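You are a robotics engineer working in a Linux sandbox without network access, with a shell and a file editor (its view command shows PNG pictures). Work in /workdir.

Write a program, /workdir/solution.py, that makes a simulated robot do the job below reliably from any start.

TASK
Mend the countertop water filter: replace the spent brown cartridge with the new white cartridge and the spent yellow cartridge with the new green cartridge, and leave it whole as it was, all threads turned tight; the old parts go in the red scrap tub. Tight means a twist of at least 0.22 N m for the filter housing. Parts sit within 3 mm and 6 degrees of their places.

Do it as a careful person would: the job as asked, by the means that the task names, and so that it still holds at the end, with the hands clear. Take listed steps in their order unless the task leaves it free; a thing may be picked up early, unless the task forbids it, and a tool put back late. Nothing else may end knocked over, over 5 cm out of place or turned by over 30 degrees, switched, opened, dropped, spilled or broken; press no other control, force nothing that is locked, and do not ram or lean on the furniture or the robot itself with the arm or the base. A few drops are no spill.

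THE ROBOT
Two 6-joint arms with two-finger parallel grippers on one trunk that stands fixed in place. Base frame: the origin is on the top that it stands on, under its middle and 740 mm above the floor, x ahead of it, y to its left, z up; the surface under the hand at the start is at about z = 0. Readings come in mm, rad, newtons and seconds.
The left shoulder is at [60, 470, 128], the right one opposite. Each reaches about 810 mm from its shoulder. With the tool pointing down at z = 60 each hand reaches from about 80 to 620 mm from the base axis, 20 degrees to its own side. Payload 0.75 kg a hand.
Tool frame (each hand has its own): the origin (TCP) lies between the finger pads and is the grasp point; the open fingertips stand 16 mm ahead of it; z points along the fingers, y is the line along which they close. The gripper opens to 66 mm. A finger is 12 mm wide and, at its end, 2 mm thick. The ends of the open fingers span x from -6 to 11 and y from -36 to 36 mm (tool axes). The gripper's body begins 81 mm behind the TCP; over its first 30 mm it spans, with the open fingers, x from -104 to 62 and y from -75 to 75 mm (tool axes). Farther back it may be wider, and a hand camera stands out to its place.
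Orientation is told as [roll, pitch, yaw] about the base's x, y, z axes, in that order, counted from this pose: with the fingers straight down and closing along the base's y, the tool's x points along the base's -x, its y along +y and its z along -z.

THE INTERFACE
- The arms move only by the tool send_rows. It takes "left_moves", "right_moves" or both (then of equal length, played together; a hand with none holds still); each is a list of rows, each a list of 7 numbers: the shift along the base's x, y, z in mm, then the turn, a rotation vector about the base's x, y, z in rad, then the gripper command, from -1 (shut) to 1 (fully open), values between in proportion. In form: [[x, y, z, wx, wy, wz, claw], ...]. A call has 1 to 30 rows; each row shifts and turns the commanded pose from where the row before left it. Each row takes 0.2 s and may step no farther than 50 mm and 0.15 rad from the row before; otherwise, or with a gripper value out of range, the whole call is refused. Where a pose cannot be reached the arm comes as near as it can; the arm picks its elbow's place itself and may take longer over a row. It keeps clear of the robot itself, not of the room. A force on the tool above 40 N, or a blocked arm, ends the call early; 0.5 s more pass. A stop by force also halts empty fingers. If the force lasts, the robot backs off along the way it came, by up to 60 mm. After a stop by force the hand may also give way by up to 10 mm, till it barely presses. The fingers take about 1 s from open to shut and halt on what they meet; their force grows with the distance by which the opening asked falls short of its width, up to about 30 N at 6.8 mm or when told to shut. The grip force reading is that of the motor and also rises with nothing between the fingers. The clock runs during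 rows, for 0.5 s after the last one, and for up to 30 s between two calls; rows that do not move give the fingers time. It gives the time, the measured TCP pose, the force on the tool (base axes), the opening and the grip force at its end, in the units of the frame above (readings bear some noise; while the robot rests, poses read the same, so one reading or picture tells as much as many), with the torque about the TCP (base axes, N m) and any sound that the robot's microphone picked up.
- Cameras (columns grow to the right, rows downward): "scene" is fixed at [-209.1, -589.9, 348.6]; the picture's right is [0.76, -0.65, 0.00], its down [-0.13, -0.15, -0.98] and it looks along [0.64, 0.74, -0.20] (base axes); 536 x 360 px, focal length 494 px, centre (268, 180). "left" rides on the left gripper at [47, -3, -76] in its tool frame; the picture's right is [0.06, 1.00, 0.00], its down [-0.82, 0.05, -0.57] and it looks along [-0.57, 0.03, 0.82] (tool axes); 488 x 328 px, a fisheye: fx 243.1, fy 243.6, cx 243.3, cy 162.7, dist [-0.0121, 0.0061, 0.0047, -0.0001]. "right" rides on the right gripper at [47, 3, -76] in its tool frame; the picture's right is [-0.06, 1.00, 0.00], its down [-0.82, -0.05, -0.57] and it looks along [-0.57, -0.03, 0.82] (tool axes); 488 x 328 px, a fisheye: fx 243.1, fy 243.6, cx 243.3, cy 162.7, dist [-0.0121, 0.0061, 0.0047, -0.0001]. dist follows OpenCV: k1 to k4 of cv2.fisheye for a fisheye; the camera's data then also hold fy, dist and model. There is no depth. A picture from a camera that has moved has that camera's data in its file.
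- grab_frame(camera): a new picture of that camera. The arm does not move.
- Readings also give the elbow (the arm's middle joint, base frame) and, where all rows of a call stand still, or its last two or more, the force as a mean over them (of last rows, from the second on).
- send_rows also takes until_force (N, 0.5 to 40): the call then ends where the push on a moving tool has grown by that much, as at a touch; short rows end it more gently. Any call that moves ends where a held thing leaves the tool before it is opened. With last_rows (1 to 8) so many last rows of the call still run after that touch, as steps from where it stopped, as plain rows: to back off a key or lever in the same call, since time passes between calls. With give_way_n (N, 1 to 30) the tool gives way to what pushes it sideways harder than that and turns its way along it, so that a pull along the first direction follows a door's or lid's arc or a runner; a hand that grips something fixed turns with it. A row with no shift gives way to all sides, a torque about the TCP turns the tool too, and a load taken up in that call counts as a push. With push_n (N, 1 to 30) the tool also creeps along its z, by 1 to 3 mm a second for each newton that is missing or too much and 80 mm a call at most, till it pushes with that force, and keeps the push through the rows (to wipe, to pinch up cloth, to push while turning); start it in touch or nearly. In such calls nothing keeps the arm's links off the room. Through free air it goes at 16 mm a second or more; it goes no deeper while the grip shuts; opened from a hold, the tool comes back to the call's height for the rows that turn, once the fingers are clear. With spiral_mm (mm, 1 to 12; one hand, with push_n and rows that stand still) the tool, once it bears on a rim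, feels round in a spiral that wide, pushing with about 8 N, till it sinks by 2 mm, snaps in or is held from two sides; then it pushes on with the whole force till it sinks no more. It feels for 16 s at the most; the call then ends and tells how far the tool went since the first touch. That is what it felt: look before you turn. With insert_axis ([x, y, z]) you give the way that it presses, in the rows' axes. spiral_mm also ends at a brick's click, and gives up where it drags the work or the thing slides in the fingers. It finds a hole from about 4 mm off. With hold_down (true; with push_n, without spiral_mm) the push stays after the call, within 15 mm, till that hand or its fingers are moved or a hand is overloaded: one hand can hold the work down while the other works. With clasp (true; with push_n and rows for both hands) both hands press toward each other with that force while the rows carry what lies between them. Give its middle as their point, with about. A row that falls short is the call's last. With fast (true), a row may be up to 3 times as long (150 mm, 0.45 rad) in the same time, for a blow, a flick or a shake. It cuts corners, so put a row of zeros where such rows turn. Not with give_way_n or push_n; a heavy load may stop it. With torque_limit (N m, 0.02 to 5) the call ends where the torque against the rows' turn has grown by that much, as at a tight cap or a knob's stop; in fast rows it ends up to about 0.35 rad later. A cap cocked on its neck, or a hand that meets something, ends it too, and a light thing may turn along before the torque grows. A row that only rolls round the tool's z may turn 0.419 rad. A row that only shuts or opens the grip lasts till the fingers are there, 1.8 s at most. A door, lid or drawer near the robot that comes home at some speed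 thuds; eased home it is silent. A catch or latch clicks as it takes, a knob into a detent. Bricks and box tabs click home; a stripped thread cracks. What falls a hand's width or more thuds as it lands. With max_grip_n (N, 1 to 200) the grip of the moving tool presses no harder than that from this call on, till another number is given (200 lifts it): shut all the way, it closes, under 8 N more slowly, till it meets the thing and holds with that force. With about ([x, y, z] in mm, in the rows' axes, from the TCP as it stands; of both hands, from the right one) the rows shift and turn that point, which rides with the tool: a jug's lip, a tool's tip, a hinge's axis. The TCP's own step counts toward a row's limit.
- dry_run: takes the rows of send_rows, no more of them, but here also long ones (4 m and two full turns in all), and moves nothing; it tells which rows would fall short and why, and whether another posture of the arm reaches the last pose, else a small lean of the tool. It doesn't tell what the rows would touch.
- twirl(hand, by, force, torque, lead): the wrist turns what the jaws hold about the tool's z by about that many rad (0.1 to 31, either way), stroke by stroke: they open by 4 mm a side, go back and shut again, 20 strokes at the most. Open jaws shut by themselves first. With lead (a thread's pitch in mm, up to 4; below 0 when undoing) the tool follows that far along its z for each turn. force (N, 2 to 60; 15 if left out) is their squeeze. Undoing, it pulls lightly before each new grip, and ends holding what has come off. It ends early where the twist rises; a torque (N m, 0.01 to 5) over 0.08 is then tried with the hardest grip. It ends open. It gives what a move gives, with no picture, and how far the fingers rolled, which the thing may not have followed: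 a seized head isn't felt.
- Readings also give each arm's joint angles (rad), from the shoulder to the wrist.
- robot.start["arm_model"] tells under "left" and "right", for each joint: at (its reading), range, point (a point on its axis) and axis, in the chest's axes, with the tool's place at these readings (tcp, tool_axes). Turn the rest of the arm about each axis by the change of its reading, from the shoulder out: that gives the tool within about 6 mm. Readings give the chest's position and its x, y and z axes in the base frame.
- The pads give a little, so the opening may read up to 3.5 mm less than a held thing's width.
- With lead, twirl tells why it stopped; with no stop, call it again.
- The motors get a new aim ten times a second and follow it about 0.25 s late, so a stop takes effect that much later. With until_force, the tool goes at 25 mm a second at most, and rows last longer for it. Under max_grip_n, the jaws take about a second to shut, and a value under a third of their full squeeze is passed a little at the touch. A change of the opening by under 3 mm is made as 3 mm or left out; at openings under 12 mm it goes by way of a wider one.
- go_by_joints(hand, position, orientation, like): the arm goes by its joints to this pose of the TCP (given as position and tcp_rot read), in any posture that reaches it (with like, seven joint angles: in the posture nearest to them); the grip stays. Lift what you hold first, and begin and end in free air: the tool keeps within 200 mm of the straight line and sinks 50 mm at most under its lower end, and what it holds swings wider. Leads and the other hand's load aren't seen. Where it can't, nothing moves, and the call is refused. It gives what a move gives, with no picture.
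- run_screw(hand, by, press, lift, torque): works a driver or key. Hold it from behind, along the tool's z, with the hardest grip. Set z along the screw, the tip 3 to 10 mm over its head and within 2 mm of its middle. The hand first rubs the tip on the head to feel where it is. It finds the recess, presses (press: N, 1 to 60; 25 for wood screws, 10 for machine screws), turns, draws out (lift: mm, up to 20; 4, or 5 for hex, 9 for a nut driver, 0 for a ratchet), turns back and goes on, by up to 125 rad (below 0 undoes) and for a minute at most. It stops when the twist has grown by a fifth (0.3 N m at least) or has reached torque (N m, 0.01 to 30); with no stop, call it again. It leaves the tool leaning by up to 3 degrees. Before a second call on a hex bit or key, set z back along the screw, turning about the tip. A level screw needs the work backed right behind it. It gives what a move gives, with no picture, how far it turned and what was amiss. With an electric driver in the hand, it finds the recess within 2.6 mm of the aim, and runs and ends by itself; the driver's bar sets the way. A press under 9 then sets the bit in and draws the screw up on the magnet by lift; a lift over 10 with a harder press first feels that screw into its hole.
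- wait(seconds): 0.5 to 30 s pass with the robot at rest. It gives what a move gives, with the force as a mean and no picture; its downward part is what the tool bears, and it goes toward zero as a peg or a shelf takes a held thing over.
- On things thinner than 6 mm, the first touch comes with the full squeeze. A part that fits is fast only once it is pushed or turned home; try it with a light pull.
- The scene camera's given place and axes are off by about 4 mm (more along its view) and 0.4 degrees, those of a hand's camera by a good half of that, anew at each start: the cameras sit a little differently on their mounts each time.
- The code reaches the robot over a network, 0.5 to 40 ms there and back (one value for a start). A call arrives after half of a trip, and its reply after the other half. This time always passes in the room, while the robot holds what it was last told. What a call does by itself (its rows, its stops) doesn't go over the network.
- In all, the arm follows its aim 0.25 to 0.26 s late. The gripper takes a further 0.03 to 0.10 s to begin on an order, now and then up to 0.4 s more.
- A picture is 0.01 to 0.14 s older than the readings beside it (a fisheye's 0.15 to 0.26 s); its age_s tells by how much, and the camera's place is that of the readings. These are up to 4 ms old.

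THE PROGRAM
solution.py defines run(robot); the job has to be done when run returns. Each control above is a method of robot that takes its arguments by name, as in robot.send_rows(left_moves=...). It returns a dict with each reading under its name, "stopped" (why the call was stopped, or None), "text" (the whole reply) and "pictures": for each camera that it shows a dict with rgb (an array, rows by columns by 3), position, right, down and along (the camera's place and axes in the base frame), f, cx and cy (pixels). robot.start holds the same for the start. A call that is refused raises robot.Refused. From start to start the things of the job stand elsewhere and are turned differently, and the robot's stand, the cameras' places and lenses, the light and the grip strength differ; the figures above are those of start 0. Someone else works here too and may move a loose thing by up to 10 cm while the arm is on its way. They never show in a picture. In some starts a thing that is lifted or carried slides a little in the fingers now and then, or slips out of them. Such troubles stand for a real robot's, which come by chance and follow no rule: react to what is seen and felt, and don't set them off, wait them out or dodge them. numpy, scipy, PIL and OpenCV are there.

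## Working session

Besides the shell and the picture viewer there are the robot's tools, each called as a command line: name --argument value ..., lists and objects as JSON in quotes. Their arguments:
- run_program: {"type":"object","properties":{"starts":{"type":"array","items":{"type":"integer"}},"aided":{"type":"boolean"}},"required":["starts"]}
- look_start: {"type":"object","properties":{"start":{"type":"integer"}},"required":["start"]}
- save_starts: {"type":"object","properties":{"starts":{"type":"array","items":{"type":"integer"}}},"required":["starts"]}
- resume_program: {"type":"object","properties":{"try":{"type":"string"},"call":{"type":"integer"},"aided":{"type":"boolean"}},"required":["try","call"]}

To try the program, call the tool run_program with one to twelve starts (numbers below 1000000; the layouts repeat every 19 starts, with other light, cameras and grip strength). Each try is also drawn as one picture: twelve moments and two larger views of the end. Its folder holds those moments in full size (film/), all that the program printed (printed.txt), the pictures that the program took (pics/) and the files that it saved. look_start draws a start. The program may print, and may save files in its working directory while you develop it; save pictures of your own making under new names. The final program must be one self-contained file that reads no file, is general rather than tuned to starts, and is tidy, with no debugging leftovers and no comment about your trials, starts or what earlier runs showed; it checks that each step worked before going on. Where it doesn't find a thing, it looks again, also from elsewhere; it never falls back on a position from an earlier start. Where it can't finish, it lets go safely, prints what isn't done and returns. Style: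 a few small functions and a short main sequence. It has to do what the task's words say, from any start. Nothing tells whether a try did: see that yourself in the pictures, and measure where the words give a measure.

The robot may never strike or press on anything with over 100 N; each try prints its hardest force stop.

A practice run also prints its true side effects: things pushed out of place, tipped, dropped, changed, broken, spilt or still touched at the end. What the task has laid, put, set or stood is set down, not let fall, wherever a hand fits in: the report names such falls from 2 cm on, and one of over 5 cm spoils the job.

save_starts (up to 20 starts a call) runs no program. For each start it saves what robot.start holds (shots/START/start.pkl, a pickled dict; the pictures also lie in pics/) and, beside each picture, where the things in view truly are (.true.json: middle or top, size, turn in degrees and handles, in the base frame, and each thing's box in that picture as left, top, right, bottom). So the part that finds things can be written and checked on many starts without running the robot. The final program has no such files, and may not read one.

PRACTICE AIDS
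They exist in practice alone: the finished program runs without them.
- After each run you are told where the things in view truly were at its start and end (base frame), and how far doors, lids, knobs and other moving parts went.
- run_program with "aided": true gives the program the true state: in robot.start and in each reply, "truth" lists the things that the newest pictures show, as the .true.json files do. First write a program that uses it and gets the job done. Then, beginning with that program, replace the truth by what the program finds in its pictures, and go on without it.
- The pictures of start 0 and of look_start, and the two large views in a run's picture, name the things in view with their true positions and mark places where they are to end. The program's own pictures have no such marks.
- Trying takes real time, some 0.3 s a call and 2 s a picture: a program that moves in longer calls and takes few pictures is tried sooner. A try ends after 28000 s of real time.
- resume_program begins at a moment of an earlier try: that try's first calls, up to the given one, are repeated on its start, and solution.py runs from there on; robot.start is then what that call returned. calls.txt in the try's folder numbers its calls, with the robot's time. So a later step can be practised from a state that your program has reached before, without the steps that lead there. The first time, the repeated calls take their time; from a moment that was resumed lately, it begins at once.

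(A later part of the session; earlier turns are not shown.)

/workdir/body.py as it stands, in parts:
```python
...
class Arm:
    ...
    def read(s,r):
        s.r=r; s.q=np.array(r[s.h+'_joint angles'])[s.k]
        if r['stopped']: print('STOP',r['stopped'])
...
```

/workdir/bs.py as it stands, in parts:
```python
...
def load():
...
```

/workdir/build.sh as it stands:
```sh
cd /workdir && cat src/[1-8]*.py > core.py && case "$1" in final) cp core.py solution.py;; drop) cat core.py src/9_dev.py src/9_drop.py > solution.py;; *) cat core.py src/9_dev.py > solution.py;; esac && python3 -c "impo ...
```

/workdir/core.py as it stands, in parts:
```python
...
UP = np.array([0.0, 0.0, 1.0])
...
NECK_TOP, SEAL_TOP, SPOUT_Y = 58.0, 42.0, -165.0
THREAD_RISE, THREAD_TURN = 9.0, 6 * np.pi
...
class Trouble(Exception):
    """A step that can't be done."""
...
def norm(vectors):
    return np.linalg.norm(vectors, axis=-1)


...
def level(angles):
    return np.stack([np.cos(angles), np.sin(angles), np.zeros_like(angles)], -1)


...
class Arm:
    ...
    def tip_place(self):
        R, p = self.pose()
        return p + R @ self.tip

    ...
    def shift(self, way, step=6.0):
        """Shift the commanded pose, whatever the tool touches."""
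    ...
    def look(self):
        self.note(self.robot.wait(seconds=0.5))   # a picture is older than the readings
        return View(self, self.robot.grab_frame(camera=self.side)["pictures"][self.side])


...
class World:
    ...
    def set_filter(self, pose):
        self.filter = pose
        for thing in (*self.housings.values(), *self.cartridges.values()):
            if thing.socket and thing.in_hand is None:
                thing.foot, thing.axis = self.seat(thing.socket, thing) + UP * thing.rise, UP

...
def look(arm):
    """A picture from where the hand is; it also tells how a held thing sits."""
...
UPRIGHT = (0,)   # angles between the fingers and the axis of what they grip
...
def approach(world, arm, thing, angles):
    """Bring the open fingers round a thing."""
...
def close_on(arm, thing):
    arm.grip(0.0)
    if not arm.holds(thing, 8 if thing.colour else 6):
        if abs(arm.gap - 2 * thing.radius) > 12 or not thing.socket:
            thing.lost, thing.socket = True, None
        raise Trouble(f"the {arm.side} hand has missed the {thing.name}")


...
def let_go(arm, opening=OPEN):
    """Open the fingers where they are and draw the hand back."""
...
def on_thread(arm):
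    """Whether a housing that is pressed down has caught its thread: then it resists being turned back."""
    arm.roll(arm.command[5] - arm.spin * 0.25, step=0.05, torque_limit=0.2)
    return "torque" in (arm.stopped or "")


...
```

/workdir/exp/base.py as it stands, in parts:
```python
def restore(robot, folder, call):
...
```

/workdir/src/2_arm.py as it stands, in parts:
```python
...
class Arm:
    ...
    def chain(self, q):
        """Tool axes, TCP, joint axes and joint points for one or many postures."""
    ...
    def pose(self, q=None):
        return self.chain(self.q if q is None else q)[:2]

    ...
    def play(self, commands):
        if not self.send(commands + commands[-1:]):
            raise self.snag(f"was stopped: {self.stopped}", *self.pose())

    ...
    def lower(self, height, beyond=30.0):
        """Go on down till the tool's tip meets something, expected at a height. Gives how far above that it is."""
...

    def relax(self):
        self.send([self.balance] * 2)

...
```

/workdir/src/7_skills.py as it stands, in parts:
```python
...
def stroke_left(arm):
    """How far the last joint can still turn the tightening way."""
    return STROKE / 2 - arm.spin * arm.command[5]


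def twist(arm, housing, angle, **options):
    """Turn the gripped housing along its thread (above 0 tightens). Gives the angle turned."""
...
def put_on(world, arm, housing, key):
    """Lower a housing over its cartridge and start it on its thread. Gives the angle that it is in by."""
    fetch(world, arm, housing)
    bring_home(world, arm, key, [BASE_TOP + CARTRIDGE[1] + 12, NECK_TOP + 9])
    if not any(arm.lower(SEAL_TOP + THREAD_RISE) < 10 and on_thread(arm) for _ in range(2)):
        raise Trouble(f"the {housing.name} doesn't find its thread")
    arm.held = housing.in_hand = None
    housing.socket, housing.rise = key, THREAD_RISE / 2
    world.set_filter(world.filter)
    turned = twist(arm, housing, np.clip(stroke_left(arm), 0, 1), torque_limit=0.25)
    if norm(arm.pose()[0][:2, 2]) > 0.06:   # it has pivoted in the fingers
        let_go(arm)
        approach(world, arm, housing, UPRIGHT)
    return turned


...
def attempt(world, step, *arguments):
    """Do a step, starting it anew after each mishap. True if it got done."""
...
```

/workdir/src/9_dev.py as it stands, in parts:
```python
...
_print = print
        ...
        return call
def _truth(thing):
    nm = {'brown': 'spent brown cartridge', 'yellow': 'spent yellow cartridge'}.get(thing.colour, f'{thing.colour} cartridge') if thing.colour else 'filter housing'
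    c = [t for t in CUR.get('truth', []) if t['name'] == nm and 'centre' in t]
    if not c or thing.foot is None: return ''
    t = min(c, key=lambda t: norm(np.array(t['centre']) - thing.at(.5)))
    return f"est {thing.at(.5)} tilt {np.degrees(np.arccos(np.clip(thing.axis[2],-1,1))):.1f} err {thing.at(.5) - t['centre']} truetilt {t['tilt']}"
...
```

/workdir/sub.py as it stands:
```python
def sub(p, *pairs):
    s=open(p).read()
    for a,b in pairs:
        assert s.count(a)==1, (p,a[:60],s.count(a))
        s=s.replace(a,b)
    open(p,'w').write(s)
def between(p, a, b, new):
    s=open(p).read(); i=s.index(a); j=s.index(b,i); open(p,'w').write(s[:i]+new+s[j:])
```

```bash
cd /workdir && cat bx.sh; ls exp | tail -8; cat exp/$(ls -t exp | head -1); grep -n "def restore" -A32 -r exp/*.py src/*.py *.py | head -60; sed -n 215,226p runs/037_start118/calls.txt | cut -c1-160
```

```text
cd /workdir && sh build.sh >/dev/null && cat exp/base.py exp/$1.py >> solution.py && python3 -c "import solution" && echo built $1
e1.py
e2.py
e3.py
e4.py
e5.py
e6.py
e7.py
e8.py
def _run(robot):
    w = World(robot); survey(w); locate(w)
    for arm, key in zip(w.arms, SPENT):
        h = w.housings[key]
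        def undo(tag):
            approach(w, arm, h, UPRIGHT); out = []
            for _ in range(3): arm.roll(arm.command[5] - arm.spin * 0.02); out.append(arm.torque)
            free = np.mean(out); close_on(arm, h); out = []
            for _ in range(10): arm.roll(arm.command[5] - arm.spin * 0.012); out.append(round(free - arm.torque, 2))
            _print(key, tag, *out); let_go(arm)
        undo('as found'); h.rise = 1.0
        attempt(w, open_housing, arm, key); attempt(w, close_housing, arm, key); undo('refitted')
exp/base.py:2:def restore(robot, folder, call):
exp/base.py-3-    st, L, SN = pickle.load(open('/workdir/runs/' + folder + '/log.pkl', 'rb'))
exp/base.py-4-    now = robot.start; robot.start = st; w = World(robot); robot.start = now
exp/base.py-5-    snap = [x for x in SN if x['call'] <= call][-1]
exp/base.py-6-    w.filter, w.tub, w.back = snap['filter'], snap['tub'], snap['back']
exp/base.py-7-    every = (*w.housings.values(), *w.cartridges.values())
exp/base.py-8-    for t in every: t.foot, t.axis, t.socket, t.in_hand, t.lost, t.rise = snap['things'][t.name]
exp/base.py-9-    last = [x[2] for x in L[:call] if 'left_position' in x[2]][-1]
exp/base.py-10-    for a, c, h in zip(w.arms, snap['cal'], snap['held']):
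exp/base.py-11-        a.calibration = c.copy(); a.held = h and [t for t in every if t.name == h][0]
exp/base.py-12-        a.note(last); a.command = a.angles.copy(); a.opening = 0.0 if h else min(OPEN, round(a.gap))
exp/base.py-13-    return w
exp/base.py-14-def tru(name, near):
exp/base.py-15-    c = [t for t in CUR.get('truth', []) if name in t['name'] and 'centre' in t]
exp/base.py-16-    if not c: return None
exp/base.py-17-    t = min(c, key=lambda t: norm(np.array(t['centre'][:2]) - near[:2])); return t['centre'], t['tilt'], t['yaw']
exp/base.py-18-def note(tag, arm, name='housing'):
exp/base.py-19-    r = arm.reply; s = arm.side
exp/base.py-20-    _print(tag, 'tip', arm.tip_place, 'F', r[s + '_force'], 'Tz', arm.torque, 'g', arm.gap, 'j6 %.2f' % arm.angles[5], tru(name, arm.pose()[1]), (r['stopped'] or '')[:60])
215 341.5 s send_rows
216 342.4 s send_rows
217 343.4 s send_rows
218 344.7 s send_rows
219 345.9 s send_rows
220 347.0 s send_rows
221 349.5 s send_rows
222 350.6 s send_rows
223 352.4 s send_rows
224 355.5 s send_rows
225 358.5 s send_rows
226 362.1 s send_rows
```

```bash
cd /workdir && cat src/4_world.py src/5_moves.py src/6_looks.py
```

```text
# ---------------------------------------------------------------- what stands where

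class World:
    """The arms and all that is known about the things on the table."""

    def __init__(self, robot):
        self.arms = [Arm(robot, side) for side in ("left", "right")]
        self.mishaps = Trouble, robot.Refused
        self.filter = self.tub = self.back = None
        self.daring = 0   # steps by which the margins are cut to get at a thing in a tight place
        self.housings = {key: Thing(f"housing of the {key} cartridge", HOUSING) for key in SOCKETS}
        self.cartridges = {key: Thing(f"{key} cartridge", CARTRIDGE, colour=key)
                           for key in (*SOCKETS, *NEW)}
        for key in SOCKETS:
            for thing in (self.housings[key], self.cartridges[key]):
                thing.socket, thing.lost = key, False
        self.mast = Thing("mast", (20, 520), UP * 100, unit(np.array([-0.38, 0, 1])))
        self.fixtures = [self.mast] + [Thing("mast foot", size, np.zeros(3)) for size in ((49, 48), (38, 110))]
        self.fixtures += [Thing("arm foot", (110, 130), arm.shoulder * [1, 1, 0]) for arm in self.arms]

    def other(self, arm):
        return self.arms[arm is self.arms[0]]

    def nearest(self, place):
        return min(self.arms, key=lambda arm: norm(arm.shoulder[:2] - place[:2]))

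    def things(self):
        return [t for t in (*self.housings.values(), *self.cartridges.values()) if t.foot is not None]

    def seat(self, key, thing):
        """Where a thing's foot lies when it is home in a socket."""
        return placed(self.filter, [0, SOCKETS[key], BASE_TOP if thing.colour else SEAL_TOP])

    def set_filter(self, pose):
        self.filter = pose
        for thing in (*self.housings.values(), *self.cartridges.values()):
            if thing.socket and thing.in_hand is None:
                thing.foot, thing.axis = self.seat(thing.socket, thing) + UP * thing.rise, UP

    def filled(self, key):
        return any(one.socket == key for one in self.cartridges.values())

    def sealed(self):
        """Places along the filter of the cartridges that still stand as they were made."""
        return [y for key, y in SOCKETS.items() if self.cartridges[key].socket and self.housings[key].socket
                and self.housings[key].in_hand is None]

    def screens(self):
        return [t for t in self.things() if t.in_hand is None and not (t.colour and t.socket
                                                                       and self.housings[t.socket].socket)]

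    def in_tub(self, places):
        local = relative(self.tub, np.c_[places, np.zeros(len(places))])
        return (abs(local[:, :2]) < TUB_SIZE[:2] / 2).all(1)

    def floor(self, places):
        """The height of what a thing would rest on."""
        local = relative(self.filter, np.c_[places, np.zeros(len(places))])[:, :2] - [0, np.mean(BASE_ENDS)]
        on_base = (abs(local) < [BASE_HALF_WIDTH - 5, np.ptp(BASE_ENDS) / 2 - 5]).all(1)
        return np.maximum(self.in_tub(places) * TUB_FLOOR, on_base * BASE_TOP)

    def has_room(self, thing, margin, *ignored):
        return self.vacant(np.linspace(thing.at(0.15), thing.at(0.85), 7), *ignored).min() > thing.radius + margin

    def vacant(self, points, *ignored):
        """How far points are from all that stands on the table."""
        others = [t for t in self.things() + self.fixtures if t not in ignored and t.in_hand is None and not t.lost]
        distances = [thing.distance(points) for thing in others]
        local = relative(self.filter, points)
        for middle, half in (([0, np.mean(BASE_ENDS), 19], [55, np.ptp(BASE_ENDS) / 2, 19]), ([0, 144, 19], [7, 10, 7]),
                             ([0, SPOUT_Y, 110], [7, 7, 70]), ([0, SPOUT_Y - 40, 180], [8, 42, 29]),
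                             ([140, SPOUT_Y - 5, 13], [45, 150, 14])):   # base, inlet, spout, seal board
            distances.append(box_distance(abs(local - middle) - half))
        if "tub" not in ignored:
            local = relative(self.tub, points)
            wall = abs((abs(local[..., :2]) - TUB_SIZE[:2] / 2 + 2).max(-1)) - 2
            distances.append(box_distance(np.stack([wall, local[..., 2] - TUB_SIZE[2]], -1)))
        leaflet = self.back + 12 * self.daring + 0.4 * points[..., 2] - points[..., 0]   # it leans back
        distances.append(box_distance(np.stack([leaflet, points[..., 2] - 270], -1)))
        return np.min(distances, axis=0)


# ---------------------------------------------------------------- planning moves

def outline(arm, opening):
    """Points on the hand and on what it holds, in the tool's frame."""
    back, wide, out, side = lattice(np.linspace(0, 1, 8), [0, 1], [0, 1], [-1, 1]).T
    fingers = np.c_[np.where(wide, 11 + 10 * back, -6 - 18 * back), side * (opening / 2 + 1 + 41 * back * out),
                    15 - 96 * back]
    body = lattice(np.linspace(-104, 62, 7), np.linspace(-75, 75, 7), [-81, -111])
    camera = lattice([45, 72], [-22, 0, 22], [-62, -90])
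    wrist = (45 * level(np.arange(8) * np.pi / 4) - UP * np.array([150, 200])[:, None, None]).reshape(-1, 3)
    points = [fingers, body, camera, wrist]
    if arm.held:
        foot, axis = arm.held.in_hand
        ring = arm.held.radius * level(np.arange(8) * np.pi / 4) @ frame(axis).T
        points += [foot + ring + axis * along for along in np.linspace(0, arm.held.length, 5)]
    return np.vstack(points)


def clearance(world, arm, postures, *ignored, opening=None):
    """How far the arm and its load stay from everything, for each posture."""
    R, p, _, joints = arm.chain(np.array(postures))
    points = outline(arm, opening or arm.gap) @ R.transpose(0, 2, 1) + p[:, None]
    forearm = np.linspace(joints[:, 2], joints[:, 4], 12, axis=1)
    rooms = world.vacant(points, *ignored), world.vacant(forearm) - 40, world.mast.distance(forearm) - 65
    return np.hstack(rooms).min(1)


def hand_height(arm, R):
    """How far the lowest point of the hand or its load lies under the TCP."""
    return -(outline(arm, arm.gap) @ R[2]).min()


def frame(axis, side=np.array([0.0, 1.0, 0.0])):
    """Axes with z along an axis and y nearest to a side."""
    across = unit(np.cross(side, axis))
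    return np.stack([across, np.cross(axis, across), axis], 1)


def tool_poses(foot, axis, hold, lean=0.0):
    """The tool's poses from above that put a thing, held in a given way, at a pose."""
    upright = axis[2] > 0.9
    own = frame(axis) if upright else frame(axis, unit(np.cross(UP, axis)))
    turns = np.linspace(0, 2 * np.pi, 24 if upright else 2, endpoint=False) + lean
    return [(R, foot - R @ hold[0]) for R in own @ rot(np.outer(turns, UP)) @ frame(hold[1]).T if R[2, 2] < -0.45]


def choose(world, arm, poses, way, *ignored, opening=None, costs=0.0):
    """The index of the roomiest of some tool poses, and its room; way(R) leads from each into free air."""
    rooms, scores = np.full((2, len(poses)), -np.inf)
    body = outline(arm, OPEN)
    body = body[body[:, 2] < -40]
    for index, (R, p) in enumerate(poses):
        q = arm.solve(R, p)
        near = None if q is None else arm.reach(R, p + way(R), q, 0.12)
        if near is not None and abs(q[5]) < 2.85 and all(WRIST_BEND[0] < one[4] < WRIST_BEND[1] for one in (q, near)):
            low = body @ R[2] + p[2]
            rooms[index] = min(low.min(), *clearance(world, arm, np.linspace(q, near, 4), *ignored, opening=opening))
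            facing = -R[:, 0] @ level(world.filter[2])   # from the labels' side the camera sees the most
            snags = sum(norm(p - place) < 70 and norm(unrot(R @ axes.T)) < 0.15 for axes, place in arm.snags)
            scores[index] = min(rooms[index], 12) + 0.1 * min(rooms[index], 50) + 3 * facing - 2 * abs(q[3]) - 8 * snags
    best = np.argmax(scores - costs) if poses else None
    return best, rooms[best] if poses else -np.inf


def path_margin(world, arm, path):
    """By how much a path beats the room that it should have; on the way up and down, its ends' room will do."""
    up, across, down = (clearance(world, arm, np.linspace(*leg)) for leg in zip(path, path[1:], (6, 25, 6)))
    return min(up.min() - min(up[0] - 2, 20), across.min() - 20, down.min() - min(down[-1] - 2, 20))


def travel(world, arm, R, p):
    """Bring the tool to a pose: up, across and down, clear of everything."""
    arm.sync()
    ends, best = [(arm.pose(), arm.q), ((R, p), arm.reach(R, p))], (-np.inf, None)
    if ends[1][1] is None:
        raise arm.snag("can't reach a place", R, p)
    heights = [45, 85, 130, 175, 225, 280][0 if arm.held else 2:]
    for height, pull in sorted(itertools.product(heights, (0, 50, 110)), key=sum):
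        vias = []
        for (axes, place), q in ends:
            rise = max(0, height + hand_height(arm, axes) - place[2])
            vias.append(arm.reach(axes, place + UP * rise + unit((arm.shoulder - place) * [1, 1, 0]) * pull, q))
        if all(via is not None for via in vias):
            path = [arm.q, *vias, ends[1][1]]
            best = max(best, (path_margin(world, arm, path), path), key=lambda found: found[0])
            if best[0] >= 0:
                break
    if best[0] < -15:
        raise arm.snag("has no clear way", R, p)
    for straight, q in zip((True, False, True), best[1][1:]):
        if abs(q - arm.q).max() > 0.03:
            arm.line(*arm.pose(q)) if straight else arm.swing(q)


def rest(world, arm):
    """Take an arm out of the way."""
    place = arm.shoulder * [1, 0.9, 0] + [200, 0, 290]
    if norm(arm.pose()[1] - place) > 40:
        travel(world, arm, DOWN, place)


def free_spots(world, thing, near, *arms):
    """Good places on the table to stand a thing, within reach of some arms, the best first."""
    spots = lattice(np.arange(10, 400, 12.0), np.arange(-420, 421, 12.0), [0.0])
    room = np.min([world.vacant(spots + UP * z, thing) for z in (20, 100)], axis=0) - thing.radius
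    score = np.minimum(room, 70) - 0.08 * norm(spots - near)
    for arm in arms:
        out = norm((spots - arm.shoulder)[:, :2])
        score -= 0.5 * np.maximum(out - 520, 0) + np.maximum(260 - out, 0)
    usable = (room > 20) & ~world.in_tub(spots[:, :2])
    return [spots[index] for index in peaks(spots, (score + 1000) * usable, 90, 30.0)]


# ---------------------------------------------------------------- looking

def look(arm):
    """A picture from where the hand is; it also tells how a held thing sits."""
    view = arm.look()
    if arm.held:
        if not arm.holds(arm.held):
            raise Trouble(f"the {arm.held.name} has left the {arm.side} hand")
        measure_hold(view, arm.held)
        view.hide(arm.held)
    return view


def look_round(arm, count):
    """Pictures all round the hand, by turning its last joint."""
    views = []
    for angle in np.linspace(-1, 1, count) * np.pi * (count - 1) / count * (1 if arm.q[5] < 0 else -1):
        arm.roll(angle)
        views.append(look(arm))
    return views


def lookout(arm):
    return np.array([200, 0.4 * arm.shoulder[1], 330 if arm.held else 300])


def search(world, place, name, find):
    """Look from over a place, then from both lookouts, till find(views, radius) succeeds."""
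    if place is not None:
        arm = world.nearest(place)
        rest(world, world.other(arm))
        away = (place - arm.shoulder) * [1, 1, 0]
        over = arm.shoulder * [1, 1, 0] + unit(away) * np.clip(norm(away) - 40, 250, 490) + UP * 250
        travel(world, arm, DOWN, over + UP * (30 if arm.held else 0))
        if find(look_round(arm, 6), 170):
            return
    views = []
    for arm in world.arms:
        rest(world, world.other(arm))
        travel(world, arm, DOWN, lookout(arm))
        views += look_round(arm, 6)
    if not find(views, 450):
        raise Trouble(f"the {name} isn't in sight")


def find_tub(world, views):
    tub, score = find_slab(views, "red", TUB_SIZE[2] - 3, TUB_SIZE[:2])
    if score > 0.3:
        corners = placed(tub, lattice([-0.5, 0.5], [-0.5, 0.5], [0]) * TUB_SIZE)
        world.tub, world.back = tub, max(world.back or 0, world.filter[0] + 130, corners[:, 0].max() + 10)
    return score > 0.3


def find_loose(world, views, thing, radius):
    """Look for a thing that stands or lies near its last place, or has dropped into a socket. True if it is seen."""
    middle, was = np.array([200.0, 0, 0]) if radius > 400 else thing.at(0.5), world.filter
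    if not thing.colour and not (align_filter(world, views, (8, 5, 3)) or find_filter(world, views)):
        world.set_filter(was)
    found = [(*find_thing(world, views, thing, middle, radius, False), None)]
    for key, housing in world.housings.items():
        if thing is housing or thing.colour and housing.socket is None and not world.filled(key):
            score = rate_in_socket(world, views, thing, key)
            found.append((score * (score > thing.seen), world.seat(key, thing), UP, key))
    if max(one[0] for one in found) < thing.seen + 0.2:
        found.append((*find_thing(world, views, thing, middle, radius, True), None))
    score, *state = max(found, key=lambda one: one[0])
    if score > thing.needed:
        (thing.foot, thing.axis, thing.socket), thing.lost = state, False
        thing.rise = THREAD_RISE / 2 if thing.socket and not thing.colour else 0.0
        if thing.colour and thing.lying and upside_down(views, thing):
            thing.turn_over()
        world.back = max(world.back, thing.foot[0] + 40)
    elif score > 0.2 and radius > 400:   # worth a closer look
        thing.foot, thing.axis = state[:2]
    thing.misses += 1
    return not thing.lost


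def overview(world):
    """Look round from both lookouts, further places if need be, till the filter and the tub are found."""
    for offset in ([0, 0, 0], [80, 0, 0], [-60, 0, 40]):
        views = []
        for arm in world.arms:
            arm.calibration[:] = 0
            arm.sync()
            arm.line(arm.pose()[0], arm.pose()[1] * [1, 1, 0] + UP * 290)
            arm.swing(arm.reach(DOWN, lookout(arm) + offset))
        for arm in world.arms:
            views += look_round(arm, 6)
        if calibrate(world, views) and find_tub(world, views):
            return views
    raise Trouble("the filter and the tub aren't both in sight")


def survey(world):
    """Calibrate both arms and find everything on the table."""
    views, close = overview(world), []
    for arm, key in zip(world.arms[::-1], ("yellow", "brown")):
        rest(world, world.other(arm))
        travel(world, arm, DOWN, placed(world.filter, [-10, SOCKETS[key], 235]))
        close += look_round(arm, 4)
        align_filter(world, views + close, (12, 8, 5, 3), world.arms)
    find_tub(world, views)
    for key in NEW:
        find_loose(world, views, world.cartridges[key], 450)


def locate(world):
    """Seek all things whose places aren't known."""
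    for thing in (*world.housings.values(), *world.cartridges.values()):
        if thing.lost:
            search(world, None if thing.foot is None else thing.at(0.5), thing.name,
                   lambda views, radius: find_loose(world, views, thing, radius))


def track(world, arm, thing):
    """Refine a loose thing's pose by a picture from close by."""
    views, lying = [look(arm)], thing.lying
    score, foot, axis = find_thing(world, views, thing, thing.at(0.5), 20, lying)
    if score < thing.needed or score < 0.6 and find_thing(world, views, thing, foot, 120, lying)[0] > score + 0.12:
        thing.lost = True
        raise Trouble(f"the {thing.name} isn't where it was")
    was, thing.foot, thing.axis, thing.misses = thing.axis, foot, axis, 0
    if axis @ was < 0 and (thing.colour or score < 0.6):
        thing.turn_over()
    if thing.colour in NEW and lying and upside_down(views, thing):
        thing.turn_over()


def track_filter(world, arm):
    """Refine the filter's pose by a picture from close by, which is returned."""
    was, view = world.filter, look(arm)
    if not align_filter(world, [view], (8, 5, 3)):
        world.set_filter(was)
        search(world, placed(was, [0, 0, 0]), "filter", lambda views, _: find_filter(world, views))
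        raise Trouble("the filter isn't where it was")
    return view


def check_tub(world, arm):
    cells = placed(world.tub, lattice(np.linspace(-0.4, 0.4, 13), np.linspace(-0.38, 0.38, 9), [0]) * TUB_SIZE)
    views = [look(arm)]
    red, brown, yellow = (table_map(views, colour, 20, cells[:, :2]) for colour in ("red", "brown", "yellow"))
    if (np.max([red, brown, yellow], axis=0) < -0.6).sum() > 3 + 0.25 * (red > 0).sum():
        search(world, placed(world.tub, [0, 0, 0]), "tub", lambda views, _: find_tub(world, views))
        raise Trouble("the tub isn't where it was")
```

```bash
cd /workdir && cat > exp/e9.py <<'E'
def _run(robot):
    w = restore(robot, '037_start118', 255); arm = w.arms[0]
    st, L, SN = pickle.load(open('/workdir/runs/037_start118/log.pkl', 'rb'))
    arm.command = arm.angles + [0,0,0,0,0,0.]
    def show(tag):
        arm.look(); robot.grab_frame(camera='scene')
        r = arm.reply
        _print(tag, 'tip', arm.tip_place, 'F', r['left_force'], 'T', r['left_ft_torque'])
        for t in CUR.get('truth', []):
            if 'centre' in t and abs(t['centre'][0] - 295) < 15 and abs(t['centre'][1] - 15) < 15: _print('    ', t['name'], t['centre'], t['tilt'])
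    show('at rest')
    for i in range(4):
        arm.shift(-3 * UP, 2.1); show('pressed')
        _print('  thread', on_thread(arm), arm.torque)
E
sh bx.sh e9
```

```text
built e9
```

resume_program --try "037_start118" --call 255 --aided true

```text
start 118: the program ran to its end; ended at 420 s after 23 calls; force stops 0; side effects: wf housing0 is still touched; picture: runs/038_start118/film.png
truly, at the start (base frame, mm): red seal middle [300.0, 15.0, 40.0], turned -90.0 degrees; white cartridge middle [158.0, -83.0, 48.0], turned -156.0 degrees; red seal middle [300.0, -70.0, 40.0], turned -90.0 degrees; black cartridge middle [300.0, -70.0, 86.0], turned -90.0 degrees; red seal middle [300.0, -155.0, 40.0], turned -90.0 degrees; green cartridge middle [153.0, 7.0, 48.0], turned 91.0 degrees; filter housing middle [300.0, 15.0, 98.0], turned -90.0 degrees; filter housing middle [300.0, -70.0, 98.0], turned -90.0 degrees; filter housing middle [300.0, -155.0, 98.0], turned -90.0 degrees; filter spout middle [300.0, -265.0, 125.0], turned -90.0 degrees; spent brown cartridge middle [300.0, 15.0, 86.0], turned -90.0 degrees; spent yellow cartridge middle [300.0, -155.0, 86.0], turned -90.0 degrees; red scrap tub top [335.0, 236.0, 4.0], turned -68.0 degrees; filter base middle [300.0, -91.0, 30.0], turned -90.0 degrees; red scrap tub middle [335.0, 236.0, 20.0], turned -68.0 degrees; seal board middle [440.0, -240.0, 13.0], turned -90.0 degrees
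truly, at the end (base frame, mm): red seal middle [300.0, 15.0, 40.0], turned -90.0 degrees; white cartridge middle [300.0, 15.0, 86.0], turned -153.0 degrees; red seal middle [300.0, -70.0, 40.0], turned -90.0 degrees; black cartridge middle [300.0, -70.0, 86.0], turned -90.0 degrees; red seal middle [300.0, -155.0, 40.0], turned -90.0 degrees; green cartridge middle [153.0, 7.0, 48.0], turned 91.0 degrees; filter housing middle [296.0, 16.0, 109.0], turned 59.0 degrees; filter housing middle [300.0, -70.0, 98.0], turned -90.0 degrees; filter housing middle [300.0, -155.0, 98.0], turned -90.0 degrees; filter spout middle [300.0, -264.0, 125.0], turned -90.0 degrees; spent brown cartridge middle [349.0, 254.0, 21.0], turned 20.0 degrees; spent yellow cartridge middle [300.0, -155.0, 86.0], turned -90.0 degrees; filter base middle [300.0, -91.0, 30.0], turned -90.0 degrees; red scrap tub middle [335.0, 236.0, 20.0], turned -68.0 degrees; leaflet middle [599.0, 26.0, 133.0], turned -91.0 degrees; seal board middle [440.0, -240.0, 13.0], turned -90.0 degrees
at rest tip [292.6  16.1  49.1] F [6.5, -14.3, 1.6] T [0.09, 0.03, 0.03]
     red seal [300.0, 15.0, 40.0] 0
     white cartridge [301.0, 15.0, 86.0] 0
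     filter housing [296.0, 18.0, 108.0] 2
pressed tip [292.9  15.4  49.2] F [5.8, -12.2, 4.0] T [0.2, 0.0, 0.07]
     red seal [300.0, 15.0, 40.0] 0
     white cartridge [300.0, 15.0, 86.0] 0
     filter housing [297.0, 17.0, 108.0] 4
  thread False -0.12
pressed tip [292.8  14.7  49.8] F [6.4, -13.2, 4.3] T [-0.01, 0.11, -0.08]
     red seal [300.0, 15.0, 40.0] 0
     white cartridge [300.0, 15.0, 86.0] 0
     filter housing [297.0, 17.0, 108.0] 4
  thread False -0.16
pressed tip [293.   14.4  49.3] F [5.2, -12.0, 5.0] T [0.01, 0.13, -0.06]
     red seal [300.0, 15.0, 40.0] 0
     white cartridge [300.0, 15.0, 86.0] 0
     filter housing [296.0, 17.0, 108.0] 5
  thread False -0.15
pressed tip [292.7  13.9  49.4] F [1.3, -6.6, 4.8] T [-0.14, 0.15, -0.09]
     red seal [300.0, 15.0, 40.0] 0
     white cartridge [300.0, 15.0, 86.0] 0
     filter housing [295.0, 17.0, 108.0] 5
  thread False -0.12
calls 23 time 420.4 cpu 0
```

```bash
cd /workdir && python3 - <<'E'
from sub import *
sub('src/2_arm.py', ('''    def relax(self):
''', '''    def stir(self, radius):
        """Let the tool's tip spiral out and back by the wrist alone, so that it goes on pressing."""
        R, tcp, axes, points = self.chain(self.command)
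        levers, turns = np.cross(axes, tcp + R @ self.tip - points)[3:5, :2], np.linspace(0, 8 * np.pi, 29)
        bends = np.linalg.lstsq(levers.T, level(turns)[:, :2].T * radius * np.sin(turns / 8), rcond=0.2)[0]
        self.play([self.command + np.r_[0, 0, 0, bend, 0] for bend in bends.T])

    def relax(self):
'''))
E
cat > exp/e9.py <<'E'
def _run(robot):
    F, C = open('/workdir/exp/arg.txt').read().split(); C = int(C)
    w = restore(robot, F, C); arm = w.arms[0]
    arm.command = arm.balance
    seat = w.seat('brown', arm.held)
    def show(tag):
        arm.look(); robot.grab_frame(camera='scene')
        r = arm.reply; tr = CUR.get('truth', [])
        s = [t['centre'] for t in tr if t['name'] == 'white cartridge' and 'centre' in t][0]
        _print(tag, 'tip', arm.tip_place - seat, 'F', r['left_force'], 'T', r['left_ft_torque'], [(t['centre'], t['tilt']) for t in tr if 'centre' in t and t['name'] in ('filter housing', 'red seal') and norm(np.subtract(t['centre'], s)[:2]) < 15])
    show('at rest')
    arm.lower(51); show('lowered')
    _print('  thread', on_thread(arm), arm.torque)
    for r in (4, 7):
        arm.lower(51); arm.stir(r); show('stirred')
        ok = on_thread(arm); _print('  thread', ok, arm.torque)
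        if ok: break
E
echo 037_start118 255 > exp/arg.txt; sh bx.sh e9
```

```text
built e9
```

resume_program --try "037_start118" --call 255 --aided true

```text
start 118: the program ran to its end; ended at 430 s after 20 calls; force stops 0; side effects: wf housing0 is still touched; picture: runs/039_start118/film.png
truly, at the start (base frame, mm): red seal middle [300.0, 15.0, 40.0], turned -90.0 degrees; white cartridge middle [158.0, -83.0, 48.0], turned -156.0 degrees; red seal middle [300.0, -70.0, 40.0], turned -90.0 degrees; black cartridge middle [300.0, -70.0, 86.0], turned -90.0 degrees; red seal middle [300.0, -155.0, 40.0], turned -90.0 degrees; green cartridge middle [153.0, 7.0, 48.0], turned 91.0 degrees; filter housing middle [300.0, 15.0, 98.0], turned -90.0 degrees; filter housing middle [300.0, -70.0, 98.0], turned -90.0 degrees; filter housing middle [300.0, -155.0, 98.0], turned -90.0 degrees; filter spout middle [300.0, -265.0, 125.0], turned -90.0 degrees; spent brown cartridge middle [300.0, 15.0, 86.0], turned -90.0 degrees; spent yellow cartridge middle [300.0, -155.0, 86.0], turned -90.0 degrees; red scrap tub top [335.0, 236.0, 4.0], turned -68.0 degrees; filter base middle [300.0, -91.0, 30.0], turned -90.0 degrees; red scrap tub middle [335.0, 236.0, 20.0], turned -68.0 degrees; seal board middle [440.0, -240.0, 13.0], turned -90.0 degrees
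truly, at the end (base frame, mm): red seal middle [300.0, 15.0, 40.0], turned -90.0 degrees; white cartridge middle [300.0, 15.0, 86.0], turned -153.0 degrees; red seal middle [300.0, -70.0, 40.0], turned -90.0 degrees; black cartridge middle [300.0, -70.0, 86.0], turned -90.0 degrees; red seal middle [300.0, -155.0, 40.0], turned -90.0 degrees; green cartridge middle [153.0, 7.0, 48.0], turned 91.0 degrees; filter housing middle [297.0, 18.0, 108.0], turned 45.0 degrees; filter housing middle [300.0, -70.0, 98.0], turned -90.0 degrees; filter housing middle [300.0, -155.0, 98.0], turned -90.0 degrees; filter spout middle [300.0, -264.0, 125.0], turned -90.0 degrees; spent brown cartridge middle [349.0, 254.0, 21.0], turned 20.0 degrees; spent yellow cartridge middle [300.0, -155.0, 86.0], turned -90.0 degrees; red scrap tub top [335.0, 236.0, 4.0], turned -68.0 degrees; filter base middle [300.0, -91.0, 30.0], turned -90.0 degrees; red scrap tub middle [335.0, 236.0, 20.0], turned -68.0 degrees; leaflet middle [599.0, 26.0, 133.0], turned -91.0 degrees
at rest tip [-1.8  1.7  7.1] F [6.5, -14.3, 1.6] T [0.09, 0.03, 0.03] [([300.0, 15.0, 40.0], 0), ([296.0, 18.0, 108.0], 2)]
lowered tip [-1.2  0.7  7.3] F [5.6, -11.8, 3.9] T [0.16, 0.03, 0.1] [([300.0, 15.0, 40.0], 0), ([297.0, 17.0, 108.0], 4)]
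  thread False -0.1
stirred tip [-1.6  0.6  7.1] F [-0.6, -1.0, 0.3] T [-0.23, -0.04, -0.06] [([300.0, 15.0, 40.0], 0), ([297.0, 18.0, 108.0], 5)]
  thread False -0.11
stirred tip [-0.7 -0.2  7.6] F [1.3, -3.7, 3.3] T [-0.02, 0.02, 0.08] [([300.0, 15.0, 40.0], 0), ([297.0, 18.0, 108.0], 4)]
  thread False -0.16
calls 20 time 430.1 cpu 0
```

```bash
cd /workdir && cat > exp/e9.py <<'E'
def _run(robot):
    F, C = open('/workdir/exp/arg.txt').read().split(); C = int(C)
    w = restore(robot, F, C); arm = w.arms[0]; h = arm.held
    arm.command = arm.balance
    seat = w.seat('brown', arm.held)
    def show(tag):
        arm.look(); robot.grab_frame(camera='scene')
        r = arm.reply; tr = CUR.get('truth', [])
        s = [t['centre'] for t in tr if t['name'] == 'white cartridge' and 'centre' in t][0]
        _print(tag, 'tip', arm.tip_place - seat, 'F', r['left_force'], 'T', r['left_ft_torque'], [(t['centre'], t['tilt']) for t in tr if 'centre' in t and t['name'] in ('filter housing', 'red seal') and norm(np.subtract(t['centre'], s)[:2]) < 15])
    arm.lower(51); show('lowered')
    _print('  thread', on_thread(arm), arm.torque)
    let_go(arm); h.socket, h.rise = 'brown', THREAD_RISE; w.set_filter(w.filter); show('let go')
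    approach(w, arm, h, UPRIGHT); show('approached'); close_on(arm, h); show('gripped')
    _print('  thread', on_thread(arm), arm.torque)
    arm.lower(arm.tip_place[2], 8); show('pressed')
    _print('  thread', on_thread(arm), arm.torque)
E
sh bx.sh e9; grep -n "def measure_hold" -A48 src/3_vision.py
```

```text
built e9
457:def measure_hold(view, thing):
458-    """Refine how a held thing sits between the fingers; it may have slid or pivoted."""
459-    R, p = view.arm.pose()
460-    foot, axis = thing.in_hand[0] * [1, 0, 1], thing.in_hand[1]
461-    pivot = foot - axis * (foot @ axis)
462-
463-    def shape(x):
464-        axes = rot(np.outer(x[:, 3], [0, 1, 0])) @ axis
465-        feet = pivot + np.outer(x[:, 0], np.cross([0, 1, 0], axis)) + np.outer(x[:, 1], [0, 1, 0])
466-        return (feet + axes * (foot @ axis + x[:, 2:3])) @ R.T + p, axes @ R.T
467-
468-    if thing.colour or axis[2] > -0.9:
469-        slides, play = (0, -11, -22), 6.0
470-    else:
471-        slides, play = (lid_slide(view, thing, shape, foot @ axis + thing.length),), 1.5
472-    starts = [(slides[0], turn) for turn in (-0.2, -0.1, 0.1, 0.2)] + [(slide, 0) for slide in slides]
473-    near = climb([view], thing, shape, [0, 0, slides[0], 0], (1.0, 0.8, min(play, 2.0), 0.012), 0.008)
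474-    far = max((climb([view], thing, shape, [0, 0, *start], (2.0, 0.8, play, 0.05), 0.008) for start in starts),
475-              key=lambda one: one[0])
476-    best = far if far[0] > near[0] + 0.06 else near
477-    if thing.colour and all(norm(np.cross(view.eye - place, way)) < thing.radius + 4
478-                            for place, way in (best[1:], (p + R @ foot, R @ axis))):   # end on, its slant doesn't show
479-        best = climb([view], thing, shape, np.zeros(4), (1.5, 0.8, play, 0.001), 0.008)
480-    score, thing.foot, thing.axis = best
481-    thing.in_hand = (thing.foot - p) @ R, thing.axis @ R
482-    return score
483-
484-
```

resume_program --try "037_start118" --call 255 --aided true

```text
start 118: the program ran to its end; ended at 428 s after 27 calls; force stops 0; side effects: wf housing0 is still touched; picture: runs/040_start118/film.png
truly, at the start (base frame, mm): red seal middle [300.0, 15.0, 40.0], turned -90.0 degrees; white cartridge middle [158.0, -83.0, 48.0], turned -156.0 degrees; red seal middle [300.0, -70.0, 40.0], turned -90.0 degrees; black cartridge middle [300.0, -70.0, 86.0], turned -90.0 degrees; red seal middle [300.0, -155.0, 40.0], turned -90.0 degrees; green cartridge middle [153.0, 7.0, 48.0], turned 91.0 degrees; filter housing middle [300.0, 15.0, 98.0], turned -90.0 degrees; filter housing middle [300.0, -70.0, 98.0], turned -90.0 degrees; filter housing middle [300.0, -155.0, 98.0], turned -90.0 degrees; filter spout middle [300.0, -265.0, 125.0], turned -90.0 degrees; spent brown cartridge middle [300.0, 15.0, 86.0], turned -90.0 degrees; spent yellow cartridge middle [300.0, -155.0, 86.0], turned -90.0 degrees; red scrap tub top [335.0, 236.0, 4.0], turned -68.0 degrees; filter base middle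 [300.0, -91.0, 30.0], turned -90.0 degrees; red scrap tub middle [335.0, 236.0, 20.0], turned -68.0 degrees; seal board middle [440.0, -240.0, 13.0], turned -90.0 degrees
truly, at the end (base frame, mm): red seal middle [300.0, 15.0, 40.0], turned -90.0 degrees; white cartridge middle [300.0, 15.0, 86.0], turned -153.0 degrees; red seal middle [300.0, -70.0, 40.0], turned -90.0 degrees; black cartridge middle [300.0, -70.0, 86.0], turned -90.0 degrees; red seal middle [300.0, -155.0, 40.0], turned -90.0 degrees; green cartridge middle [153.0, 7.0, 48.0], turned 91.0 degrees; filter housing middle [300.0, 16.0, 107.0], turned 32.0 degrees; filter housing middle [300.0, -70.0, 98.0], turned -90.0 degrees; filter housing middle [300.0, -155.0, 98.0], turned -90.0 degrees; filter spout middle [300.0, -264.0, 125.0], turned -90.0 degrees; spent brown cartridge middle [349.0, 254.0, 21.0], turned 20.0 degrees; spent yellow cartridge middle [300.0, -155.0, 86.0], turned -90.0 degrees; filter base middle [300.0, -91.0, 30.0], turned -90.0 degrees; red scrap tub middle [335.0, 236.0, 20.0], turned -68.0 degrees; leaflet middle [599.0, 26.0, 133.0], turned -91.0 degrees; seal board middle [440.0, -240.0, 13.0], turned -90.0 degrees
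lowered tip [-1.3  0.8  6.3] F [6.6, -11.9, 3.1] T [0.18, 0.07, 0.05] [([300.0, 15.0, 40.0], 0), ([297.0, 17.0, 108.0], 4)]
  thread False -0.11
let go tip [ -7.3   7.1 174.8] F [-7.8, 12.8, -6.2] T [-0.1, -0.11, -0.03] [([300.0, 15.0, 40.0], 0), ([300.0, 15.0, 107.0], 0)]
approached tip [ -1.   -0.4 104.2] F [7.4, -14.5, 3.0] T [0.16, 0.0, 0.1] [([300.0, 15.0, 40.0], 0), ([300.0, 15.0, 107.0], 0)]
gripped tip [  0.2   0.7 104.2] F [4.7, -8.6, -0.1] T [-0.03, -0.02, 0.04] [([300.0, 15.0, 40.0], 0), ([300.0, 16.0, 107.0], 0)]
^^^^^
  File "solution.py", line 1772, in _run
    _print('  thread', on_thread(arm), arm.torque)
                       ~~~~~~~~~^^^^^
  File "solution.py", line 1689, in g
    if after: after(r, *a)
              ~~~~~^^^^^^^
  File "solution.py", line 1709, in <lambda>
    _trace('on_thread', lambda r, arm: say('    on_thread', r, arm.tip_place, arm.torque, _truth(arm.held)))
                                                                                          ~~~~~~^^^^^^^^^^
  File "solution.py", line 1674, in _truth
    nm = {'brown': 'spent brown cartridge', 'yellow': 'spent yellow cartridge'}.get(thing.colour, f'{thing.colour} cartridge') if thing.colour else 'filter housing'
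                                                                                                                                  ^^^^^^^^^^^^
AttributeError: 'NoneType' object has no attribute 'colour'

calls 27 time 428.4 cpu 0
```

```bash
cd /workdir && python3 - <<'E'
from sub import *
sub('src/9_dev.py', ("def _truth(thing):\n", "def _truth(thing):\n    if thing is None: return ''\n"))
E
sh bx.sh e9
```

```text
built e9
```

resume_program --try "037_start118" --call 255 --aided true

```text
start 118: the program ran to its end; ended at 433 s after 35 calls; force stops 0; side effects: wf housing0 is still touched; picture: runs/041_start118/film.png
truly, at the start (base frame, mm): red seal middle [300.0, 15.0, 40.0], turned -90.0 degrees; white cartridge middle [158.0, -83.0, 48.0], turned -156.0 degrees; red seal middle [300.0, -70.0, 40.0], turned -90.0 degrees; black cartridge middle [300.0, -70.0, 86.0], turned -90.0 degrees; red seal middle [300.0, -155.0, 40.0], turned -90.0 degrees; green cartridge middle [153.0, 7.0, 48.0], turned 91.0 degrees; filter housing middle [300.0, 15.0, 98.0], turned -90.0 degrees; filter housing middle [300.0, -70.0, 98.0], turned -90.0 degrees; filter housing middle [300.0, -155.0, 98.0], turned -90.0 degrees; filter spout middle [300.0, -265.0, 125.0], turned -90.0 degrees; spent brown cartridge middle [300.0, 15.0, 86.0], turned -90.0 degrees; spent yellow cartridge middle [300.0, -155.0, 86.0], turned -90.0 degrees; red scrap tub top [335.0, 236.0, 4.0], turned -68.0 degrees; filter base middle [300.0, -91.0, 30.0], turned -90.0 degrees; red scrap tub middle [335.0, 236.0, 20.0], turned -68.0 degrees; seal board middle [440.0, -240.0, 13.0], turned -90.0 degrees
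truly, at the end (base frame, mm): red seal middle [300.0, 15.0, 40.0], turned -90.0 degrees; white cartridge middle [300.0, 15.0, 86.0], turned -153.0 degrees; red seal middle [300.0, -70.0, 40.0], turned -90.0 degrees; black cartridge middle [300.0, -70.0, 86.0], turned -90.0 degrees; red seal middle [300.0, -155.0, 40.0], turned -90.0 degrees; green cartridge middle [153.0, 7.0, 48.0], turned 91.0 degrees; filter housing middle [300.0, 15.0, 107.0], turned 17.0 degrees; filter housing middle [300.0, -70.0, 98.0], turned -90.0 degrees; filter housing middle [300.0, -155.0, 98.0], turned -90.0 degrees; filter spout middle [300.0, -264.0, 125.0], turned -90.0 degrees; spent brown cartridge middle [349.0, 254.0, 21.0], turned 20.0 degrees; spent yellow cartridge middle [300.0, -155.0, 86.0], turned -90.0 degrees; filter base middle [300.0, -91.0, 30.0], turned -90.0 degrees; red scrap tub middle [335.0, 236.0, 20.0], turned -68.0 degrees; leaflet middle [599.0, 26.0, 133.0], turned -91.0 degrees; seal board middle [440.0, -240.0, 13.0], turned -90.0 degrees
lowered tip [-1.3  0.8  6.3] F [6.6, -11.9, 3.1] T [0.18, 0.07, 0.05] [([300.0, 15.0, 40.0], 0), ([297.0, 17.0, 108.0], 4)]
  thread False -0.11
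let go tip [ -7.1   6.6 174.3] F [-6.4, 13.5, -5.1] T [-0.1, -0.11, 0.04] [([300.0, 15.0, 40.0], 0), ([300.0, 15.0, 107.0], 0)]
approached tip [  0.4   0.3 106. ] F [1.8, -5.6, 0.4] T [0.07, -0.03, 0.09] [([300.0, 15.0, 40.0], 0), ([300.0, 15.0, 107.0], 0)]
gripped tip [  0.4   0.3 106.6] F [2.3, -7.6, -1.1] T [0.17, -0.06, 0.11] [([300.0, 15.0, 40.0], 0), ([300.0, 15.0, 107.0], 0)]
  thread True 0.11
pressed tip [  0.2  -0.2 106.5] F [4.6, -9.9, 9.3] T [0.33, 0.11, 0.12] [([300.0, 15.0, 40.0], 0), ([300.0, 15.0, 107.0], 0)]
  thread True 0.14
calls 35 time 433.2 cpu 0
```

```bash
cd /workdir && python3 - <<'E'
from sub import *
s = open('src/2_arm.py').read()
a = s.index('    def stir('); b = s.index('    def relax(')
open('src/2_arm.py', 'w').write(s[:a] + s[b:])
sub('src/7_skills.py', ('''    if not any(arm.lower(SEAL_TOP + THREAD_RISE) < 10 and on_thread(arm) for _ in range(2)):
        raise Trouble(f"the {housing.name} doesn't find its thread")
''', '''    caught = any(arm.lower(SEAL_TOP + THREAD_RISE) < 10 and on_thread(arm) for _ in range(2))
    if not caught and abs(arm.tip_place[2] - SEAL_TOP - THREAD_RISE) > 5:
        raise Trouble(f"the {housing.name} doesn't come down on its thread")
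'''), ('''    turned = twist(arm, housing, np.clip(stroke_left(arm), 0, 1), torque_limit=0.25)
    if norm(arm.pose()[0][:2, 2]) > 0.06:   # it has pivoted in the fingers
''', '''    turned = twist(arm, housing, np.clip(stroke_left(arm), 0, 1), torque_limit=0.25) if caught else 0.0
    if not caught or norm(arm.pose()[0][:2, 2]) > 0.06:   # it is askew in the fingers; set free, it rights itself
'''))
E
cat > exp/e9.py <<'E'
def _run(robot):
    F, C = open('/workdir/exp/arg.txt').read().split(); C = int(C)
    w = restore(robot, F, C); arm = w.arms[0]; h = arm.held
    arm.command = arm.balance
    global bring_home
    old = bring_home
    def once(*a):
        global bring_home
        bring_home = old
    bring_home = once
    _print(attempt(w, close_housing, arm, 'brown'))
    _print('\n'.join(l[:150] for l in OUT if any(k in l for k in ('on_thread', 'screw_down', '>>')) or 'tighten' in l and float(l.split()[4]) > 0.5))
E
sh bx.sh e9
```

```text
built e9
```

resume_program --try "037_start118" --call 255

```text
start 118: the program ran to its end; ended at 476 s after 45 calls; force stops 0; side effects: none; picture: runs/042_start118/film.png
truly, at the start (base frame, mm): red seal middle [300.0, 15.0, 40.0], turned -90.0 degrees; white cartridge middle [158.0, -83.0, 48.0], turned -156.0 degrees; red seal middle [300.0, -70.0, 40.0], turned -90.0 degrees; black cartridge middle [300.0, -70.0, 86.0], turned -90.0 degrees; red seal middle [300.0, -155.0, 40.0], turned -90.0 degrees; green cartridge middle [153.0, 7.0, 48.0], turned 91.0 degrees; filter housing middle [300.0, 15.0, 98.0], turned -90.0 degrees; filter housing middle [300.0, -70.0, 98.0], turned -90.0 degrees; filter housing middle [300.0, -155.0, 98.0], turned -90.0 degrees; filter spout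 middle [300.0, -265.0, 125.0], turned -90.0 degrees; spent brown cartridge middle [300.0, 15.0, 86.0], turned -90.0 degrees; spent yellow cartridge middle [300.0, -155.0, 86.0], turned -90.0 degrees; red scrap tub top [335.0, 236.0, 4.0], turned -68.0 degrees; filter base middle [300.0, -91.0, 30.0], turned -90.0 degrees; red scrap tub middle [335.0, 236.0, 20.0], turned -68.0 degrees; seal board middle [440.0, -240.0, 13.0], turned -90.0 degrees
truly, at the end (base frame, mm): red seal middle [299.0, 15.0, 40.0], turned -90.0 degrees; white cartridge middle [300.0, 15.0, 86.0], turned -153.0 degrees; red seal middle [299.0, -70.0, 40.0], turned -90.0 degrees; black cartridge middle [299.0, -70.0, 86.0], turned -90.0 degrees; red seal middle [300.0, -155.0, 40.0], turned -90.0 degrees; green cartridge middle [153.0, 7.0, 48.0], turned 91.0 degrees; filter housing middle [299.0, 15.0, 98.0], turned 6.0 degrees; filter housing middle [299.0, -70.0, 98.0], turned -90.0 degrees; filter housing middle [300.0, -155.0, 98.0], turned -90.0 degrees; filter spout middle [300.0, -264.0, 125.0], turned -90.0 degrees; spent brown cartridge middle [349.0, 254.0, 21.0], turned 20.0 degrees; spent yellow cartridge middle [300.0, -155.0, 86.0], turned -90.0 degrees; red scrap tub top [335.0, 236.0, 4.0], turned -68.0 degrees; filter base middle [300.0, -91.0, 30.0], turned -90.0 degrees; red scrap tub middle [335.0, 236.0, 20.0], turned -68.0 degrees; leaflet middle [599.0, 26.0, 133.0], turned -91.0 degrees
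True
[0 t=0] >> close_housing left brown
[0 t=0] >> put_on left housing of the brown cartridge brown
[2 t=406]     on_thread False [292.8  14.9  49.3] -0.14 
[4 t=409]     on_thread False [293.   14.7  49. ] -0.15 
[4 t=409] >> let_go left
[34 t=466]     screw_down 19.20
[37 t=468]     tighten 0.025 0.63 53.0
[39 t=470]     tighten 0.024 0.67 52.3
[40 t=471]     tighten 0.021 0.8 52.3
[40 t=471] >> let_go left
calls 45 time 475.7 cpu 0
```

```bash
cd /workdir && sh build.sh && cp -r src src_042
```

```text
1641 core.py
```

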